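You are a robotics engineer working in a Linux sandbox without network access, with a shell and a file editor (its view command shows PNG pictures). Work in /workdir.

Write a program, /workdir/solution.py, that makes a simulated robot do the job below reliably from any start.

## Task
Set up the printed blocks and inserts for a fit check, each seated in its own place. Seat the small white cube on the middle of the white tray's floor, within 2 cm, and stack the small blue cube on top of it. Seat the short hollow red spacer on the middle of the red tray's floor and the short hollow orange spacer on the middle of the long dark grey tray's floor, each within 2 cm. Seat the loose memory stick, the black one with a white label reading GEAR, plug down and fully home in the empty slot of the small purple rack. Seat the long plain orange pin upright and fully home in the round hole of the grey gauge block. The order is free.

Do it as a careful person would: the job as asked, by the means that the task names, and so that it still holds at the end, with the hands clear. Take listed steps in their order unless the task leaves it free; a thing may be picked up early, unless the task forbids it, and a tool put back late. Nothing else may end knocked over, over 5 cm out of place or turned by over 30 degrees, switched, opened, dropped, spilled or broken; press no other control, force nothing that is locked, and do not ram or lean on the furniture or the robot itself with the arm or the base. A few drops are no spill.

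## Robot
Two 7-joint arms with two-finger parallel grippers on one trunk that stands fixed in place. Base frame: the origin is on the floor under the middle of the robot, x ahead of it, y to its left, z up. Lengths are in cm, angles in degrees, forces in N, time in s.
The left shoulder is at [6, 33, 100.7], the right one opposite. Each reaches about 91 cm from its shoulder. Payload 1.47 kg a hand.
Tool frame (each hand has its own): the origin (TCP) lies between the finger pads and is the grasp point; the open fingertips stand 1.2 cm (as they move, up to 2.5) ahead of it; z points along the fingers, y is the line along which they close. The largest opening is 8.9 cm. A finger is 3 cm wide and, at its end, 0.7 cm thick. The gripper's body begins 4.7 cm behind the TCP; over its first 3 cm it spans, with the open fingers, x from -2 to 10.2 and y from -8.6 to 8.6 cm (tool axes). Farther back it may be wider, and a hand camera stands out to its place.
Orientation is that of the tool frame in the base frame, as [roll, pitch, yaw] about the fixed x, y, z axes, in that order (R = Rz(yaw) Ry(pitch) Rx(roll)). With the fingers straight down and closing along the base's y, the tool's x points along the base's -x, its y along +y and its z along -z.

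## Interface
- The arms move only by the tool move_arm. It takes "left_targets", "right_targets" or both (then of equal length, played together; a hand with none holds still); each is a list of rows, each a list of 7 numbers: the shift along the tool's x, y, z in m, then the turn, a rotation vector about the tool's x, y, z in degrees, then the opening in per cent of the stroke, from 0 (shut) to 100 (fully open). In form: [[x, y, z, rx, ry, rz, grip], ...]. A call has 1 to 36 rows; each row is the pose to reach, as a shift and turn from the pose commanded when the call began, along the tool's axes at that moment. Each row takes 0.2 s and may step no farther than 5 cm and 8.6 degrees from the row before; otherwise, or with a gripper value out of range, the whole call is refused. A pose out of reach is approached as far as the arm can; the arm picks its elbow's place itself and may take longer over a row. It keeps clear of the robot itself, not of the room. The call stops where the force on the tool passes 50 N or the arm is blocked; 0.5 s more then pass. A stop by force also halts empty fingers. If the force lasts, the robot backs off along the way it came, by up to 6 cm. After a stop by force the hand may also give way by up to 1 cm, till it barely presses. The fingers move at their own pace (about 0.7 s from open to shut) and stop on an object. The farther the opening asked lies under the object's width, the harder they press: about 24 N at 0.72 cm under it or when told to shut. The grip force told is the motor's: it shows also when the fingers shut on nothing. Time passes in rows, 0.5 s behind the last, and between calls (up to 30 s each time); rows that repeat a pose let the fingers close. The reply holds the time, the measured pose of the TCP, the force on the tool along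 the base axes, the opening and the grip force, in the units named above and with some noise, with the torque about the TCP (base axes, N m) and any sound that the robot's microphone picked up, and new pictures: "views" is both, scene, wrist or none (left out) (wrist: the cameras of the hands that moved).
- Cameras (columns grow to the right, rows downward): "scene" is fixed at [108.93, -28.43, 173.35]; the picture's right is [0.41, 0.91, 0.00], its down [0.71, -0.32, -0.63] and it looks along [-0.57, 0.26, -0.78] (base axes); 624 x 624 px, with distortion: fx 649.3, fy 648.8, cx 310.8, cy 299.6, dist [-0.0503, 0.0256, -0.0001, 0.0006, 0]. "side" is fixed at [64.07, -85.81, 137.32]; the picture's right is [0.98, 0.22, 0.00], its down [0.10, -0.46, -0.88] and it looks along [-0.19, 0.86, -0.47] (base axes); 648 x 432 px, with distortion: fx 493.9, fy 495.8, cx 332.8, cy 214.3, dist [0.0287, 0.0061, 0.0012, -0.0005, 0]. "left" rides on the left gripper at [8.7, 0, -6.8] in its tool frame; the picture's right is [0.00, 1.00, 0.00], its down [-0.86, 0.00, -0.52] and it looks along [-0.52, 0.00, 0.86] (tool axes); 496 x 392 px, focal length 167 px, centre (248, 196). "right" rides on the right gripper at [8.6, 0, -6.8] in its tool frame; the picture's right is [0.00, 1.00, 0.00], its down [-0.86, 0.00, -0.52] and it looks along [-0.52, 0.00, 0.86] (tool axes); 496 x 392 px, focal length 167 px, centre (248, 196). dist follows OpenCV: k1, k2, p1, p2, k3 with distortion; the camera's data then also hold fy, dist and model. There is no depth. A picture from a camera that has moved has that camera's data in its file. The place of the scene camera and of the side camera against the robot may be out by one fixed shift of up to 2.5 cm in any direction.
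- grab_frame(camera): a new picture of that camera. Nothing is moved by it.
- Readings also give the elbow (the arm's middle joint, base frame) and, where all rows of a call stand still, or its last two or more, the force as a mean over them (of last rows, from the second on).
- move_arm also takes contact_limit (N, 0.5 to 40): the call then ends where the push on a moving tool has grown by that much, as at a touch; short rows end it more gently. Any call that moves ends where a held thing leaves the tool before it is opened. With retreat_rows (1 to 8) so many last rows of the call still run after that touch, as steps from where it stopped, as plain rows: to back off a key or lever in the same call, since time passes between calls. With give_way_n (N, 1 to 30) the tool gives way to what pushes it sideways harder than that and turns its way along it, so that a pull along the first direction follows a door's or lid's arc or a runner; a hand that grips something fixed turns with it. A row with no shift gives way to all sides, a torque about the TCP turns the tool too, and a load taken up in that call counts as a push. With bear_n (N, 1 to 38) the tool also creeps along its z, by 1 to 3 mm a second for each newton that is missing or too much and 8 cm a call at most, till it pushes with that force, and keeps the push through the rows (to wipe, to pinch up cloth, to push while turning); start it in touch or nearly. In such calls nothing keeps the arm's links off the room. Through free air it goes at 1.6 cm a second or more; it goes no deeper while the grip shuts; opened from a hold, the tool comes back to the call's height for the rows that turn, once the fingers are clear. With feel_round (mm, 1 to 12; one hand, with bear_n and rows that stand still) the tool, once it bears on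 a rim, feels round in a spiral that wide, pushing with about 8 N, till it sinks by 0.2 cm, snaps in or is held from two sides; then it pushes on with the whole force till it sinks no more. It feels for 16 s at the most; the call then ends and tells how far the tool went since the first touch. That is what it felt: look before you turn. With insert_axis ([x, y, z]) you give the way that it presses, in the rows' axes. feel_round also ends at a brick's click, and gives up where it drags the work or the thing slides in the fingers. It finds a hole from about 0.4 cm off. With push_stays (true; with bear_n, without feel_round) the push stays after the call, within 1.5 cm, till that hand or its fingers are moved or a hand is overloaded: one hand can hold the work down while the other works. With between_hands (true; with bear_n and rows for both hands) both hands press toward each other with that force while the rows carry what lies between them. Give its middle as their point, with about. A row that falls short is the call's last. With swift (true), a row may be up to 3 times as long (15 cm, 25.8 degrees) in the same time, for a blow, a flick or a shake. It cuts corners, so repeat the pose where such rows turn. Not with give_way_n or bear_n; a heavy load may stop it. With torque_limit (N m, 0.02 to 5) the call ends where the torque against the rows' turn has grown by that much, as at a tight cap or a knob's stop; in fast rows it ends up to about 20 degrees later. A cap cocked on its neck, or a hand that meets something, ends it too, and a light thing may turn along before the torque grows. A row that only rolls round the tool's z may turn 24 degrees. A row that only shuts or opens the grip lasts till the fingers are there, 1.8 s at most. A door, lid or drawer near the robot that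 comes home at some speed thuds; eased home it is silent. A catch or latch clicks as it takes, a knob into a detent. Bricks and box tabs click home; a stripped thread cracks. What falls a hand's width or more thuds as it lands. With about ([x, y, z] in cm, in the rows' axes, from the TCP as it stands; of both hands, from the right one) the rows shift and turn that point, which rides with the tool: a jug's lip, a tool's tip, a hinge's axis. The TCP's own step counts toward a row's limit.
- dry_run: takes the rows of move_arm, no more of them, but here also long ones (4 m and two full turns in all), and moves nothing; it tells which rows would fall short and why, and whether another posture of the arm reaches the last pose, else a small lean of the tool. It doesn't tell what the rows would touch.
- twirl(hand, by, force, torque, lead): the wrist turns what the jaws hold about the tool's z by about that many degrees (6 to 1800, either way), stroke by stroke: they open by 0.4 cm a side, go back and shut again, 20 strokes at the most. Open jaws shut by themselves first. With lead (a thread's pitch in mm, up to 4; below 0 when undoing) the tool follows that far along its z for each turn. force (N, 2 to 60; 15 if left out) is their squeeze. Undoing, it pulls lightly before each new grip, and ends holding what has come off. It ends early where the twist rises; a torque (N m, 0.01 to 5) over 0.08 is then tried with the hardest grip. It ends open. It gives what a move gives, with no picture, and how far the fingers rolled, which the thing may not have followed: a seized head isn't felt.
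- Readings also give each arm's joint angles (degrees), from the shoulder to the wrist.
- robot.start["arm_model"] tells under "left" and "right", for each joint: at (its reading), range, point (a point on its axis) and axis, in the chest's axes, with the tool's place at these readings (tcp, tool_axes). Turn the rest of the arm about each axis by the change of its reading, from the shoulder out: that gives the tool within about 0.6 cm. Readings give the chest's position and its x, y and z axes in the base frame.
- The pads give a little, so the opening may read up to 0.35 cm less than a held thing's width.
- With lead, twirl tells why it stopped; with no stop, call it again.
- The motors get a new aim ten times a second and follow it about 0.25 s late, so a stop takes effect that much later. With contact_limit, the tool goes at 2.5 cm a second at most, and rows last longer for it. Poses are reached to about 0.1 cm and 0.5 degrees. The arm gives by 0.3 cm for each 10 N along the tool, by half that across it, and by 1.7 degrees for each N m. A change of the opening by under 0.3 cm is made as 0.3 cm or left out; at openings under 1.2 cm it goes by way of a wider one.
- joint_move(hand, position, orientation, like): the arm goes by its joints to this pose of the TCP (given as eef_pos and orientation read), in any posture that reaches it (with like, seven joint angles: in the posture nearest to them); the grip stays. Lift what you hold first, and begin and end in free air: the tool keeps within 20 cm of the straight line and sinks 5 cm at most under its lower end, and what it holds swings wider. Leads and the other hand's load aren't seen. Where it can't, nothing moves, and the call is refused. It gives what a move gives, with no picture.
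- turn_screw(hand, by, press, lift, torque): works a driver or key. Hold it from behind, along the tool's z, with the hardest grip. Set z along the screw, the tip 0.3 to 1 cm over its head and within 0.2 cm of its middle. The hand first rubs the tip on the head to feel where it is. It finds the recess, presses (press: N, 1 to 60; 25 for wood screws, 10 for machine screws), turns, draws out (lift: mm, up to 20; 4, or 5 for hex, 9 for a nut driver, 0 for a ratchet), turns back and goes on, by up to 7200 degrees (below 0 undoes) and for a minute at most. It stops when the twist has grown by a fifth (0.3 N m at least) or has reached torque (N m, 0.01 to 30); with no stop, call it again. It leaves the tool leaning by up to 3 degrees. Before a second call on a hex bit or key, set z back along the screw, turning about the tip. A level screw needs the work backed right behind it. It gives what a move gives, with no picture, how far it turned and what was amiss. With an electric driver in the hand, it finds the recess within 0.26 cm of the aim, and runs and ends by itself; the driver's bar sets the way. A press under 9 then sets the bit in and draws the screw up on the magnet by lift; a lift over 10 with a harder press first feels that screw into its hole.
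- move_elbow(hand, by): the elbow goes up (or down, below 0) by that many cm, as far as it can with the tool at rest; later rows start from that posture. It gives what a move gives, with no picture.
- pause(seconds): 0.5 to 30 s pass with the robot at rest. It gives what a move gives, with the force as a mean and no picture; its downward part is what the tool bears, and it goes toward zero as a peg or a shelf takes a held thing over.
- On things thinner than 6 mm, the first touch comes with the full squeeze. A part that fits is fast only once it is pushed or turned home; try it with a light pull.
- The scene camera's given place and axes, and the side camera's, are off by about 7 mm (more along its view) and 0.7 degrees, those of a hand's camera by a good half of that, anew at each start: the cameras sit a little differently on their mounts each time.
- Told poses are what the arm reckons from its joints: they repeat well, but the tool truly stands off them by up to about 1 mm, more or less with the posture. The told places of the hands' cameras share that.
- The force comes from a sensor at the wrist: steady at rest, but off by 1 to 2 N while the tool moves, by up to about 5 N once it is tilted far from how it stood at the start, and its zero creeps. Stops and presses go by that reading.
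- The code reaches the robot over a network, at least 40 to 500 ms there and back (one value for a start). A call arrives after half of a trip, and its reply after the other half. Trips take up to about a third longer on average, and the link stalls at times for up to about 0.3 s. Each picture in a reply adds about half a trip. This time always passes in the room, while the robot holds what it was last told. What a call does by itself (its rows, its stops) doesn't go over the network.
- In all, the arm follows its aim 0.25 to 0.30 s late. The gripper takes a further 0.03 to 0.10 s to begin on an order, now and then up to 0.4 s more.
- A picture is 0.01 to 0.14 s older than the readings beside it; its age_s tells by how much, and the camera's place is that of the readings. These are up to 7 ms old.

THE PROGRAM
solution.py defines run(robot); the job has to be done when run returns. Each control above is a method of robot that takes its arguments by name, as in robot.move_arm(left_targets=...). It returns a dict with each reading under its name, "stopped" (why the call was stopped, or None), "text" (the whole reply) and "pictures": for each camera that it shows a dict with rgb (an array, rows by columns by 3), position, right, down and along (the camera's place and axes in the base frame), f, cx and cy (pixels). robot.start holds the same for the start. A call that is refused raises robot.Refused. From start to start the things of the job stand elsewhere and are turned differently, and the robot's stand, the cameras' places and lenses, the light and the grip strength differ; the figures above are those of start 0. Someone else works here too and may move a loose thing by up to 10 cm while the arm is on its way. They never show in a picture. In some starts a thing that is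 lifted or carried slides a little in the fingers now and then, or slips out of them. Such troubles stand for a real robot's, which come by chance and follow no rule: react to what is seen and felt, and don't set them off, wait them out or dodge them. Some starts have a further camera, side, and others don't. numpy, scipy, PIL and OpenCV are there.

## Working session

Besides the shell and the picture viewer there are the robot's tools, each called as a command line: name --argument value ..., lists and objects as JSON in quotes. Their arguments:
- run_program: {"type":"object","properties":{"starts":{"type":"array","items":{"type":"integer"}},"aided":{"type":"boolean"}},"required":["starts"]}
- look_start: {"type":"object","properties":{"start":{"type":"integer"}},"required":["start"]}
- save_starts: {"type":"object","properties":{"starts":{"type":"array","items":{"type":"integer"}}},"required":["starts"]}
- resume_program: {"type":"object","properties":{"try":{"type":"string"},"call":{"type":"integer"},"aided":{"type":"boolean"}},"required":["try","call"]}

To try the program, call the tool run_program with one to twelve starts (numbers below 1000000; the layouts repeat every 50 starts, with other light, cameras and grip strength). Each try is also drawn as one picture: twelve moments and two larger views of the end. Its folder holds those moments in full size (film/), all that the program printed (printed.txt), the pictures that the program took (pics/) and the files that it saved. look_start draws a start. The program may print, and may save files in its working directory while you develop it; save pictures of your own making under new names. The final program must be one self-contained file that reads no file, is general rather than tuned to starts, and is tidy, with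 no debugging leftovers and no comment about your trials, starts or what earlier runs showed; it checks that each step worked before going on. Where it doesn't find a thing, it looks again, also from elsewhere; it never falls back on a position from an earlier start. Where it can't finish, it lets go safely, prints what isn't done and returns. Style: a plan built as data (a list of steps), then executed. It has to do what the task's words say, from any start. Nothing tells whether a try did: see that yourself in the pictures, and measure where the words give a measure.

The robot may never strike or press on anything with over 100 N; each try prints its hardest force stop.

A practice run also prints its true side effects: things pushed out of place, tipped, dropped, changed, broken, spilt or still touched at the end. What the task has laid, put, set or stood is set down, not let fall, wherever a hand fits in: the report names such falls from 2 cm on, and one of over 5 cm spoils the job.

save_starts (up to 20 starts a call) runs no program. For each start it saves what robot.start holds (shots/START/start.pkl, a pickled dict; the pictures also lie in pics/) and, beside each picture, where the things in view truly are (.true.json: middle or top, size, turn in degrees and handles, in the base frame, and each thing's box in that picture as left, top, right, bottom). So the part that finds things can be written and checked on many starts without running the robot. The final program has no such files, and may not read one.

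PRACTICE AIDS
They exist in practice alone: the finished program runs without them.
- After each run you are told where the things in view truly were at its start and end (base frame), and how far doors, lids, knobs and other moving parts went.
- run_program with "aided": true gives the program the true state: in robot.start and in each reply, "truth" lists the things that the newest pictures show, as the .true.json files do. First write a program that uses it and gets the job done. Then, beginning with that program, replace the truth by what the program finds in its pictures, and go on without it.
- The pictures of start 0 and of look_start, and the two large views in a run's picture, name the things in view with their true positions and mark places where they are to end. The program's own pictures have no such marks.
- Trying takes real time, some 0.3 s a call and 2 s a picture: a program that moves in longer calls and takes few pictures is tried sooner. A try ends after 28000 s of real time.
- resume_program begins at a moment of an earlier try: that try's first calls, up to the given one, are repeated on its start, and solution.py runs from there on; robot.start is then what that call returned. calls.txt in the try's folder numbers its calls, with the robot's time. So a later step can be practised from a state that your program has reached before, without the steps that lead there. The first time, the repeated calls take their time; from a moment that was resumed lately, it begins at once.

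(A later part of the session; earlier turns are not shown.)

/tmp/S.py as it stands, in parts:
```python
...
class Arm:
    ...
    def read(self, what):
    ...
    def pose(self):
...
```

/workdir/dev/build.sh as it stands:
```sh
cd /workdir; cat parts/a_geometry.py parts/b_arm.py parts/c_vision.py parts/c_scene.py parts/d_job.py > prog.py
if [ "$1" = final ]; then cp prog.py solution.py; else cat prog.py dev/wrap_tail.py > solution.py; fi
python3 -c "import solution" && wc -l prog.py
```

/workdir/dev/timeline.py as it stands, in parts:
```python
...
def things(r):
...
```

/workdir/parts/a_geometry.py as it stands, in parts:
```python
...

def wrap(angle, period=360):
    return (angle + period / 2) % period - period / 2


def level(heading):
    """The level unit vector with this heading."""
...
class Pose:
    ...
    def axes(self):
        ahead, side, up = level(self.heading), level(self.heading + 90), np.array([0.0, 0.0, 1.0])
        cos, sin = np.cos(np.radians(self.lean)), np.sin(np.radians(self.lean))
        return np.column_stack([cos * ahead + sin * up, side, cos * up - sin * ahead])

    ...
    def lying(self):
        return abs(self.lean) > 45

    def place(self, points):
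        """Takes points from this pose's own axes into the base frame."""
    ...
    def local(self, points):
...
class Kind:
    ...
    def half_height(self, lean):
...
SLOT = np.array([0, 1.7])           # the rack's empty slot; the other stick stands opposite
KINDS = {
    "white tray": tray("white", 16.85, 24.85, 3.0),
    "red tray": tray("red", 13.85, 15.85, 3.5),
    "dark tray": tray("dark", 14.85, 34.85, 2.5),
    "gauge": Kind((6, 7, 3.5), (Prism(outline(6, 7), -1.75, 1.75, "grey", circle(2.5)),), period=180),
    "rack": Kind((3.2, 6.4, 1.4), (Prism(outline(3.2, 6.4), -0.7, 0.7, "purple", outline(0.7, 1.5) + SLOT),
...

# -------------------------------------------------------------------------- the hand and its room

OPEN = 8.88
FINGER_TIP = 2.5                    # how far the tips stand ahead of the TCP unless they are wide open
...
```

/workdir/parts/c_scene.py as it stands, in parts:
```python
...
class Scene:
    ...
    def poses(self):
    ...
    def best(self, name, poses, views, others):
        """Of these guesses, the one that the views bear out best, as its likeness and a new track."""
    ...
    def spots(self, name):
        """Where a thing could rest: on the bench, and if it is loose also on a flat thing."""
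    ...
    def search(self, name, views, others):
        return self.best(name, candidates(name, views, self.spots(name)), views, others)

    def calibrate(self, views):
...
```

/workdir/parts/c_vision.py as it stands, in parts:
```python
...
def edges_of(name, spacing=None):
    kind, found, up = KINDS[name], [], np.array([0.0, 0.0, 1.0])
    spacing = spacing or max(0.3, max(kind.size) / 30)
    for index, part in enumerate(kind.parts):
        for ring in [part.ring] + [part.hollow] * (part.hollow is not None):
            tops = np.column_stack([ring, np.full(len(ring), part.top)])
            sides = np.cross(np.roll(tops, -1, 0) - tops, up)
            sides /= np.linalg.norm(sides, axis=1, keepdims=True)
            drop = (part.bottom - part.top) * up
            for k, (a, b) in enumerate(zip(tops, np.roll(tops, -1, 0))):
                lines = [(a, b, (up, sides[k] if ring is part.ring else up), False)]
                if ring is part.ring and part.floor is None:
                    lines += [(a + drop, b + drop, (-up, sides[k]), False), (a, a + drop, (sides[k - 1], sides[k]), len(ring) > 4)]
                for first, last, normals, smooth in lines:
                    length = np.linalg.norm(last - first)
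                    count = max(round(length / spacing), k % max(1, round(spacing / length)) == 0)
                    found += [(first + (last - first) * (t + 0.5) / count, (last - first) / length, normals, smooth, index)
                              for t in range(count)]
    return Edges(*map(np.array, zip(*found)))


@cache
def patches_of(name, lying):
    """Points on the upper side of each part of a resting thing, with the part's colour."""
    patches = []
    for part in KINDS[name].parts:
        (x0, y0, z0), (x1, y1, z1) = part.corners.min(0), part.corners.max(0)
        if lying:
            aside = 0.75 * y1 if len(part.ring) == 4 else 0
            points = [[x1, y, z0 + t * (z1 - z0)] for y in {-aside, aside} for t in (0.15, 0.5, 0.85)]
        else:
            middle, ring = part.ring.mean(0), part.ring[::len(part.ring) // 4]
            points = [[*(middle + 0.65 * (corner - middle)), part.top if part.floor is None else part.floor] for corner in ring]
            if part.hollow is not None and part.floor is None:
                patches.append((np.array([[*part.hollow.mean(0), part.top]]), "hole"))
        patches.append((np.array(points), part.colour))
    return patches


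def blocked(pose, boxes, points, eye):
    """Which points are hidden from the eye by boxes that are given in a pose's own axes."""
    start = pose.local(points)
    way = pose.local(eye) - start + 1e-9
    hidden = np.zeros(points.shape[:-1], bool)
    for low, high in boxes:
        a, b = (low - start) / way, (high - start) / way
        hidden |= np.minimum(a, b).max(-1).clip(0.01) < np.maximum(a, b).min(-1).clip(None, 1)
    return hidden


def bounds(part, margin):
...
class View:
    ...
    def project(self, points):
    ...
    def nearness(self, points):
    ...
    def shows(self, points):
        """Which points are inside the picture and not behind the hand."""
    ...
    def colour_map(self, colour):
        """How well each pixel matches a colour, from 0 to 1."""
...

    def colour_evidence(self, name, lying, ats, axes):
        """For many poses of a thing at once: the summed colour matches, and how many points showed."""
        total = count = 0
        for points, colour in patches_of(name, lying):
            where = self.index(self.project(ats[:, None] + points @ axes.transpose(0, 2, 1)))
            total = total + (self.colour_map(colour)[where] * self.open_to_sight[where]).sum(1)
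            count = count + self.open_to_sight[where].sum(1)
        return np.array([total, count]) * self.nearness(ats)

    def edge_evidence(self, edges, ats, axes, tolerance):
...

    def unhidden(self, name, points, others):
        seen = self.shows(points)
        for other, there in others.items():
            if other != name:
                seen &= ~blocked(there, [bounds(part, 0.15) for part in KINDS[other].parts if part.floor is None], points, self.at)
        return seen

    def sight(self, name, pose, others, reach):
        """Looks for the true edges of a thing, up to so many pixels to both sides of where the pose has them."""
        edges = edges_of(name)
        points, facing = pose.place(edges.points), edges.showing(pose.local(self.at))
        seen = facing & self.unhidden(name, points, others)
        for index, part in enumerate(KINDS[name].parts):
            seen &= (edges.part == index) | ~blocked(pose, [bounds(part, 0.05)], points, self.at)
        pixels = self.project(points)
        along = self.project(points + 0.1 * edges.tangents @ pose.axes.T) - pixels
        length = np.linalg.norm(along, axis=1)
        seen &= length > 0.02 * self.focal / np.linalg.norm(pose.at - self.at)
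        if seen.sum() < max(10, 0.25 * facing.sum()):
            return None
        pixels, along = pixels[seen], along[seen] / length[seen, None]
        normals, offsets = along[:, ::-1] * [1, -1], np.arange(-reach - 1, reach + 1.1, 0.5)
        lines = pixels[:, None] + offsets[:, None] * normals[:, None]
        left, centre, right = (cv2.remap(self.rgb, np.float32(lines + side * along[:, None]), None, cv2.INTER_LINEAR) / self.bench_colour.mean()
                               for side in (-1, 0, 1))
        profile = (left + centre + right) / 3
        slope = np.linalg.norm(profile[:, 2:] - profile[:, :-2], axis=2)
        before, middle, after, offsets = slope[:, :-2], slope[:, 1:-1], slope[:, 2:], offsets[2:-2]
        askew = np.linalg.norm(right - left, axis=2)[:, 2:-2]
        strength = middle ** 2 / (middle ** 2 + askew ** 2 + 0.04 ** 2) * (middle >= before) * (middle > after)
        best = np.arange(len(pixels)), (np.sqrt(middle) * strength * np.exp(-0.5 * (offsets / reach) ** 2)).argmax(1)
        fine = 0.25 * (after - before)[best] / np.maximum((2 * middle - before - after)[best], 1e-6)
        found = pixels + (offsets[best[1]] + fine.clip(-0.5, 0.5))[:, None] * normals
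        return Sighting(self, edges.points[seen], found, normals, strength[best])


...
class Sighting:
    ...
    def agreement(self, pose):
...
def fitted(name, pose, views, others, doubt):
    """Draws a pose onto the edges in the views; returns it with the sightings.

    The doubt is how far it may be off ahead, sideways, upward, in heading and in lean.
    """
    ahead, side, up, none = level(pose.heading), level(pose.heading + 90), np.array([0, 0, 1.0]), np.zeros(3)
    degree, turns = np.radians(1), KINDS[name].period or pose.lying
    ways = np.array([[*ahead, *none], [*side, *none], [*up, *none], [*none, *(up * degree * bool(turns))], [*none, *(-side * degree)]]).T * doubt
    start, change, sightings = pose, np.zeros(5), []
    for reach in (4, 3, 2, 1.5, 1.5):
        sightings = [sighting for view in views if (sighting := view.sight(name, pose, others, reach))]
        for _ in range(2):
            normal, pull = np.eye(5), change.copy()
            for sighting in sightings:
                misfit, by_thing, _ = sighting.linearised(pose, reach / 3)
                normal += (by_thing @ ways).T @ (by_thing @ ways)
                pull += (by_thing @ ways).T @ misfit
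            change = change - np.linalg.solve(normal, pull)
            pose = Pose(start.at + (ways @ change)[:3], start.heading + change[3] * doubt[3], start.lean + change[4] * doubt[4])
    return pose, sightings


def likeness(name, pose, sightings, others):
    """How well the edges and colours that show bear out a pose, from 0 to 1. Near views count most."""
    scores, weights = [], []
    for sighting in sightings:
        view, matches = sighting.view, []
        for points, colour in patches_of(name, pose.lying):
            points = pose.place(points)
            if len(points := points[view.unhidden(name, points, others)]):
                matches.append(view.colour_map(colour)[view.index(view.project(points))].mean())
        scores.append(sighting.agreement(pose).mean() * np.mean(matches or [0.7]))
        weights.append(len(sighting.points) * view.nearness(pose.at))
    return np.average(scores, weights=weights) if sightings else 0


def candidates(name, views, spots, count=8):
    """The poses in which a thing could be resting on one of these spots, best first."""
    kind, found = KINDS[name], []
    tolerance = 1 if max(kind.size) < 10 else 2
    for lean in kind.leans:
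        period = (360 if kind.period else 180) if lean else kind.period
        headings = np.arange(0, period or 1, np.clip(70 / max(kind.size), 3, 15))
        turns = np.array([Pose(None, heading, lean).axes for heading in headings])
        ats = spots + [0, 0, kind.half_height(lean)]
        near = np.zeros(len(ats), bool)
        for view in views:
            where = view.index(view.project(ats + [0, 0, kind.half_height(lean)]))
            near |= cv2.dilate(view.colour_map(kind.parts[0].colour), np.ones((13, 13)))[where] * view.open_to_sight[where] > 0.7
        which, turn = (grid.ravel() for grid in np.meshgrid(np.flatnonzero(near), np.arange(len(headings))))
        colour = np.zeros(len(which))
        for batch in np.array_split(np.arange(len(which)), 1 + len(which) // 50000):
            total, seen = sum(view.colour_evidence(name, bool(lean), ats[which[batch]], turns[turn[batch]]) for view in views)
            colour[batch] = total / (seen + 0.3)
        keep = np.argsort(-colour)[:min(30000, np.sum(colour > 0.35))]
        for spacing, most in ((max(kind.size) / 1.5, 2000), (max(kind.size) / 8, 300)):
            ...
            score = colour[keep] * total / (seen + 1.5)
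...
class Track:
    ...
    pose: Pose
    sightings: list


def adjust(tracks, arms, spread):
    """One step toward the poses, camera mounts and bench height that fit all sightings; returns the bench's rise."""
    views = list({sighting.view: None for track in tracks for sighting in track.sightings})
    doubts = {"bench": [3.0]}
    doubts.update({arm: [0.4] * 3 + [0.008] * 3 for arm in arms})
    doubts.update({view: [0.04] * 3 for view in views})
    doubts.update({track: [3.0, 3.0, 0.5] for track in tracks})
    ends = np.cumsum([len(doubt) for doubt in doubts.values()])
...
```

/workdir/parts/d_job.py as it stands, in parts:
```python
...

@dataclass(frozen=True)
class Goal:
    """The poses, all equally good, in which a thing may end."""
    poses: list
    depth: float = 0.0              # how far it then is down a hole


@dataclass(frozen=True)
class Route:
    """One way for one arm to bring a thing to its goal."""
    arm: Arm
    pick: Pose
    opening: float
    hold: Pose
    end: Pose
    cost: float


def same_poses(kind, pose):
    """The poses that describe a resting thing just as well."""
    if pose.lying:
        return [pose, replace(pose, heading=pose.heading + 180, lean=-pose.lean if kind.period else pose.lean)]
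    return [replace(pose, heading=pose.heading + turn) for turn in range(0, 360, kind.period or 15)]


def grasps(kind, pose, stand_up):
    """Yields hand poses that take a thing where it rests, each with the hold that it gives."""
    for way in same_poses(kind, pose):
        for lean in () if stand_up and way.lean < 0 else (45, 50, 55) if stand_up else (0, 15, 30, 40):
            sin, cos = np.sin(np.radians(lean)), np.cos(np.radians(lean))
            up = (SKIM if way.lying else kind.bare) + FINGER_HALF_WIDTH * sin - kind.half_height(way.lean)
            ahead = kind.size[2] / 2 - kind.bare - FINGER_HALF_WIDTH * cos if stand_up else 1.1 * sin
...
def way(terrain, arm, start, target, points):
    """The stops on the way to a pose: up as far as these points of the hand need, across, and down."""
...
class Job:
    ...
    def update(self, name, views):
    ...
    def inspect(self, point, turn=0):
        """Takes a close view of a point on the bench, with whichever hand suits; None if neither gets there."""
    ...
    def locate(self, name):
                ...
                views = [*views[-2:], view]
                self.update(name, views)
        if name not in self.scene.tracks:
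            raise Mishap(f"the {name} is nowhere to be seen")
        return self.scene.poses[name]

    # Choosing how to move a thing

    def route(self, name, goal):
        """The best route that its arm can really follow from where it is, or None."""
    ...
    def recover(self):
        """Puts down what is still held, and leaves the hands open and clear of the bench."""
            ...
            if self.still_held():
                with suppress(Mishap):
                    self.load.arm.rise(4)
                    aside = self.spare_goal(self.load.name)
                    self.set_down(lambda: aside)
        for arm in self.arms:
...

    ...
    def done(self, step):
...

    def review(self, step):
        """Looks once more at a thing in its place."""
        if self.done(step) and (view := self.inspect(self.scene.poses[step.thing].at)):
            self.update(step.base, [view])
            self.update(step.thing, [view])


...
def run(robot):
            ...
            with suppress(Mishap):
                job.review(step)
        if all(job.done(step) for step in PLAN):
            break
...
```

View /tmp/o.png

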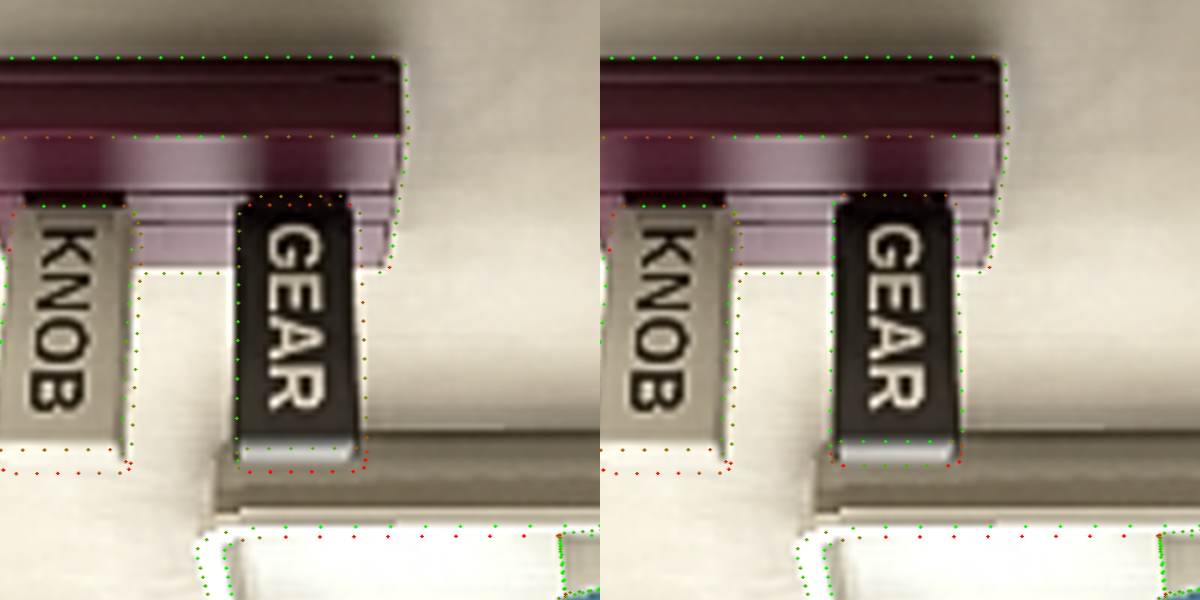

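```bash
cd /workdir; cp -r parts parts_v1; python3 - <<'EOF'
import re
p='parts/c_vision.py'; s=open(p).read()
a=s.index('@cache\ndef patches_of'); b=s.index('def blocked')
s=s[:a]+'''@dataclass(frozen=True)
class Patch:
    """Points on one face of a thing, in its own axes."""
    points: np.ndarray
    normal: np.ndarray
    colour: str
    part: int


@cache
def patches_of(name):
    patches, up = [], level(0) * 0 + [0, 0, 1]
    for index, part in enumerate(KINDS[name].parts):
        middle, corners = part.ring.mean(0), part.ring[::len(part.ring) // 4]
        height = part.top if part.floor is None else part.floor
        patches.append(Patch(np.array([[*(middle + 0.65 * (corner - middle)), height] for corner in corners]), up, part.colour, index))
        if part.floor is not None:
            continue
        if part.hollow is not None:
            patches.append(Patch(np.array([[*part.hollow.mean(0), part.top]]), up, "hole", index))
        for turn in range(0, 360, 90):
            normal, aside = level(turn), level(turn + 90)
            out, wide = (((part.ring - middle) @ way[:2]).max() for way in (normal, aside))
            shifts = (-0.75 * wide, 0.75 * wide) if len(part.ring) == 4 else (0,)
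            points = [out * normal + shift * aside + [*middle, part.bottom + t * (part.top - part.bottom)]
                      for shift in shifts for t in (0.15, 0.5, 0.85)]
            patches.append(Patch(np.array(points), normal, part.colour, index))
    return patches


'''.replace('level(0) * 0 + [0, 0, 1]','UP').replace('patches, up = [], UP','patches = []').replace(', up, ',', UP, ')+s[b:]
s=s.replace('''    def colour_evidence(self, name, lying, ats, axes):
        """For many poses of a thing at once: the summed colour matches, and how many points showed."""
        total = count = 0
        for points, colour in patches_of(name, lying):
            where = self.index(self.project(ats[:, None] + points @ axes.transpose(0, 2, 1)))
            total = total + (self.colour_map(colour)[where] * self.open_to_sight[where]).sum(1)
            count = count + self.open_to_sight[where].sum(1)
        return np.array([total, count]) * self.nearness(ats)
''','''    def colour_evidence(self, patches, ats, axes):
        """For many poses of a thing at once: the summed colour matches, and how many points showed."""
        total = count = 0
        for patch in patches:
            where = self.index(self.project(ats[:, None] + patch.points @ axes.transpose(0, 2, 1)))
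            total = total + (self.colour_map(patch.colour)[where] * self.open_to_sight[where]).sum(1)
            count = count + self.open_to_sight[where].sum(1)
        return np.array([total, count]) * self.nearness(ats)
''')
s=s.replace('''    def unhidden(self, name, points, others):
        seen = self.shows(points)
        for other, there in others.items():
            if other != name:
                seen &= ~blocked(there, [bounds(part, 0.15) for part in KINDS[other].parts if part.floor is None], points, self.at)
        return seen
''','''    def unhidden(self, name, pose, features, others):
        """Which points of a thing's edges or patch are hidden neither by its other parts nor by other things."""
        points = pose.place(features.points)
        seen = self.shows(points)
        for index, part in enumerate(KINDS[name].parts):
            seen &= (features.part == index) | ~blocked(pose, [bounds(part, 0.05)], points, self.at)
        for other, there in others.items():
            if other != name:
                seen &= ~blocked(there, [bounds(part, 0.15) for part in KINDS[other].parts if part.floor is None], points, self.at)
        return seen

    def colour_match(self, name, pose, others):
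        """How well the colours of a thing show, each on the face where it shows best."""
        matches, eye = {}, pose.local(self.at)
        for patch in patches_of(name):
            toward = eye - patch.points[0]
            if toward @ patch.normal > 0.2 * np.linalg.norm(toward) and (seen := self.unhidden(name, pose, patch, others)).any():
                match = self.colour_map(patch.colour)[self.index(self.project(pose.place(patch.points[seen])))].mean()
                matches[patch.colour] = max(match, matches.get(patch.colour, 0))
        return np.mean(list(matches.values()) or [0.7])
''')
s=s.replace('''        seen = facing & self.unhidden(name, points, others)
        for index, part in enumerate(KINDS[name].parts):
            seen &= (edges.part == index) | ~blocked(pose, [bounds(part, 0.05)], points, self.at)
''','''        seen = facing & self.unhidden(name, pose, edges, others)
''')
a=s.index('    scores, weights = [], []\n'); b=s.index('    return np.average(scores, weights=weights)')
s=s[:a]+'''    scores = [sighting.agreement(pose).mean() * sighting.view.colour_match(name, pose, others) for sighting in sightings]
    weights = [len(sighting.points) * sighting.view.nearness(pose.at) for sighting in sightings]
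'''+s[b:]
s=s.replace("view.colour_evidence(name, bool(lean), ats[which[batch]]","view.colour_evidence(upper, ats[which[batch]]")
s=s.replace("        ats = spots + [0, 0, kind.half_height(lean)]\n","        ats = spots + [0, 0, kind.half_height(lean)]\n        upper = [patch for patch in patches_of(name) if turns[0][2] @ patch.normal > 0.9]\n")
s=s.replace("kind, found, up = KINDS[name], [], np.array([0.0, 0.0, 1.0])","kind, found = KINDS[name], []")
s=s.replace("- tops, up)","- tops, UP)").replace("(part.bottom - part.top) * up","(part.bottom - part.top) * UP").replace("(up, sides[k] if ring is part.ring else up)","(UP, sides[k] if ring is part.ring else UP)").replace("(-up, sides[k])","(-UP, sides[k])")
s=s.replace("ahead, side, up, none = level(pose.heading), level(pose.heading + 90), np.array([0, 0, 1.0]), np.zeros(3)","ahead, side, none = level(pose.heading), level(pose.heading + 90), np.zeros(3)").replace("[*up, *none], [*none, *(up * degree","[*UP, *none], [*none, *(UP * degree")
s=s.replace('''    sightings: list


def adjust''','''    sightings: list

    @property
    def sure(self):
        """Whether it was seen from several sides, or from close above."""
        sights = [sighting.view.at - self.pose.at for sighting in self.sightings]
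        return len(sights) > 2 or any(np.linalg.norm(sight) < min(32, 2 * sight[2]) for sight in sights)


def adjust''')
open(p,'w').write(s)
p='parts/a_geometry.py'; s=open(p).read()
s=s.replace('''def wrap(angle''','''UP = np.array([0.0, 0.0, 1.0])


def wrap(angle''')
s=s.replace("ahead, side, up = level(self.heading), level(self.heading + 90), np.array([0.0, 0.0, 1.0])","ahead, side = level(self.heading), level(self.heading + 90)").replace("sin * up, side, cos * up","sin * UP, side, cos * UP")
s=s.replace("return abs(self.lean) > 45","return bool(abs(self.lean) > 45)")
s=s.replace('''

# -------------------------------------------------------------------------- the hand''','''# Where a thing's middle is when it is home in a hole, in the axes of what has the hole.
HOMES = {"stick": ("rack", (*SLOT, 2.3)), "pin": ("gauge", (0, 0, 1.75))}


# -------------------------------------------------------------------------- the hand''',1)
open(p,'w').write(s)
p='parts/c_scene.py'; s=open(p).read()
s=s.replace('''        return self.best(name, candidates(name, views, self.spots(name)), views, others)
''','''        guesses = candidates(name, views, self.spots(name))
        base, spot = HOMES.get(name, (None, None))
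        if base in self.tracks:
            guesses.append(replace(self.poses[base], at=self.poses[base].place(spot)))
        return self.best(name, guesses, views, others)
''')
open(p,'w').write(s)
p='parts/d_job.py'; s=open(p).read()
s=s.replace('''                self.update(name, views)
        if name not in self.scene.tracks:
''','''                self.update(name, views)
            track = self.scene.tracks.get(name)
            if track and not track.sure and (view := self.inspect(track.pose.at, turn)):
                self.update(name, [view])
            if name in self.scene.tracks:
                break
        if name not in self.scene.tracks:
''')
s=s.replace('''                with suppress(Mishap):
                    self.recover()
''','''                with suppress(Mishap):
                    self.recover()
                    self.review(step.base, step.thing)
''')
s=s.replace('''    def review(self, step):
        """Looks once more at a thing in its place."""
        if self.done(step) and (view := self.inspect(self.scene.poses[step.thing].at)):
            self.update(step.base, [view])
            self.update(step.thing, [view])
''','''    def review(self, *names):
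        """Looks once more at those of these things that are taken to be in a known place."""
        view = None
        for name in names:
            if pose := self.scene.poses.get(name):
                if view is None or np.linalg.norm((view.at - pose.at)[:2]) > 8:
                    view = self.inspect(pose.at)
                if view:
                    self.update(name, [view])
''')
s=s.replace("                job.review(step)\n","                job.review(step.base, step.thing)\n")
open(p,'w').write(s)
EOF
bash dev/build.sh; cat dev/t6.py | head -40; time python3 dev/t6.py 2>&1 | tail -40
```

```text
1442 prog.py
from vt import *
ks=[int(a) for a in sys.argv[1:]] or range(1,12); maps=[]
FIX=[n for n in S.KINDS if S.KINDS[n].bare is None]; LOOSE=[n for n in S.KINDS if n not in FIX]
for k in ks:
    L,arms,views,T=load(k,(0,1,2,11,16)); t0=time.time()
    sc=S.Scene(list(arms.values()),views[:2]); b0=sc.bench
    sc.calibrate(views[:6]); b1=sc.bench; out=[]
    sc.discover(FIX,views[:6]); sc.balance(views); sc.discover(LOOSE,views); t1=time.time()
    for n in S.KINDS:
        c=S.candidates(n,views,sc.spots(n),count=12); fits=sorted([sc.best(n,[p],views,sc.poses) for p in c],key=lambda e:-e[0])
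        ok=[S.alike(S.KINDS[n],t.pose,T[n],0.5,10) for s,t in fits]
        tr=max([s for (s,t),o in zip(fits,ok) if o],default=0); fa,fp=max([(s,t.pose) for (s,t),o in zip(fits,ok) if not o],default=(0,None),key=lambda e:e[0])
        good=n in sc.poses and S.alike(S.KINDS[n],sc.poses[n],T[n],0.4,10)
        out.append('%s %.2f/%.2f%s%s'%(n[:1]+n.split()[-1][:2],tr,fa,'' if good else ' WRONG',(' %s %d'%((fp.at-T[n].at).round(1),fp.lean)) if fp and fa>tr-0.08 else ''))
    print(k,b0,'%.1f %.2f'%(b1,sc.bench),'%.0fs'%(t1-t0),' '.join(out))
    h=cv2.applyColorMap(np.uint8(np.clip((sc.heights()-sc.bench)*12,0,255)),cv2.COLORMAP_JET)
    h[...,1]|=sc.top*60; maps.append(cv2.resize(h[::-1,::-1],None,fx=0.6,fy=0.6,interpolation=cv2.INTER_AREA))
maps+=[maps[0]*0]*(-len(maps)%3)
cv2.imwrite('g.png',np.vstack([np.hstack(maps[i:i+3]) for i in range(0,len(maps),3)]))
1 92.0 90.4 89.97 17s wtr 0.85/0.68 rtr 0.80/0.64 dtr 0.85/0.75 gga 0.66/0.34 rra 0.70/0.20 ppi 0.78/0.38 sst 0.55/0.39 wcu 0.69/0.22 bcu 0.65/0.22 rsp 0.76/0.49 osp 0.74/0.36
2 91.0 90.0 90.10 17s wtr 0.86/0.69 rtr 0.84/0.62 dtr 0.75/0.66 gga 0.70/0.39 rra 0.75/0.20 ppi 0.84/0.42 sst 0.65/0.44 wcu 0.62/0.33 bcu 0.73/0.28 rsp 0.84/0.52 osp 0.80/0.47
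3 90.0 89.9 90.06 19s wtr 0.78/0.66 rtr 0.79/0.65 dtr 0.82/0.59 gga 0.67/0.36 rra 0.71/0.36 ppi 0.82/0.39 sst 0.65/0.43 wcu 0.73/0.28 bcu 0.73/0.31 rsp 0.80/0.51 osp 0.79/0.31
4 91.0 90.1 90.09 19s wtr 0.83/0.66 rtr 0.82/0.66 dtr 0.88/0.75 gga 0.67/0.32 rra 0.79/0.44 ppi 0.85/0.38 sst 0.59/0.47 wcu 0.71/0.35 bcu 0.73/0.23 rsp 0.87/0.60 osp 0.83/0.37
5 91.0 90.2 90.23 17s wtr 0.89/0.71 rtr 0.81/0.65 dtr 0.85/0.73 gga 0.65/0.42 rra 0.75/0.21 ppi 0.75/0.47 sst 0.62/0.43 wcu 0.59/0.22 bcu 0.76/0.22 rsp 0.84/0.41 osp 0.74/0.50
6 92.0 89.9 89.90 17s wtr 0.77/0.62 rtr 0.78/0.61 dtr 0.87/0.74 gga 0.71/0.39 rra 0.73/0.39 ppi 0.86/0.39 sst 0.64/0.40 wcu 0.73/0.28 bcu 0.73/0.29 rsp 0.82/0.45 osp 0.74/0.29
7 91.0 90.0 90.06 17s wtr 0.78/0.64 rtr 0.82/0.64 dtr 0.86/0.77 gga 0.62/0.37 rra 0.73/0.42 ppi 0.73/0.49 sst 0.58/0.36 wcu 0.55/0.29 bcu 0.69/0.29 rsp 0.86/0.53 osp 0.78/0.40
8 90.0 89.9 89.91 17s wtr 0.82/0.64 rtr 0.65/0.51 dtr 0.87/0.77 gga 0.65/0.37 rra 0.65/0.21 ppi 0.75/0.38 sst 0.59/0.37 wcu 0.56/0.38 bcu 0.62/0.31 rsp 0.66/0.47 osp 0.72/0.43
9 91.0 89.9 89.93 19s wtr 0.89/0.71 rtr 0.81/0.62 dtr 0.86/0.76 gga 0.67/0.37 rra 0.74/0.19 ppi 0.80/0.34 sst 0.59/0.41 wcu 0.71/0.34 bcu 0.71/0.36 rsp 0.80/0.58 osp 0.72/0.43
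10 91.0 90.3 90.08 18s wtr 0.89/0.71 rtr 0.79/0.61 dtr 0.87/0.73 gga 0.72/0.43 rra 0.74/0.40 ppi 0.84/0.38 sst 0.67/0.47 wcu 0.70/0.37 bcu 0.70/0.17 rsp 0.80/0.61 osp 0.78/0.45
11 92.0 90.1 90.03 20s wtr 0.86/0.67 rtr 0.84/0.66 dtr 0.89/0.74 gga 0.73/0.41 rra 0.79/0.45 ppi 0.83/0.31 sst 0.65/0.44 wcu 0.72/0.30 bcu 0.75/0.34 rsp 0.88/0.53 osp 0.88/0.43
real	6m53.142s
user	6m49.035s
sys	0m3.735s
```

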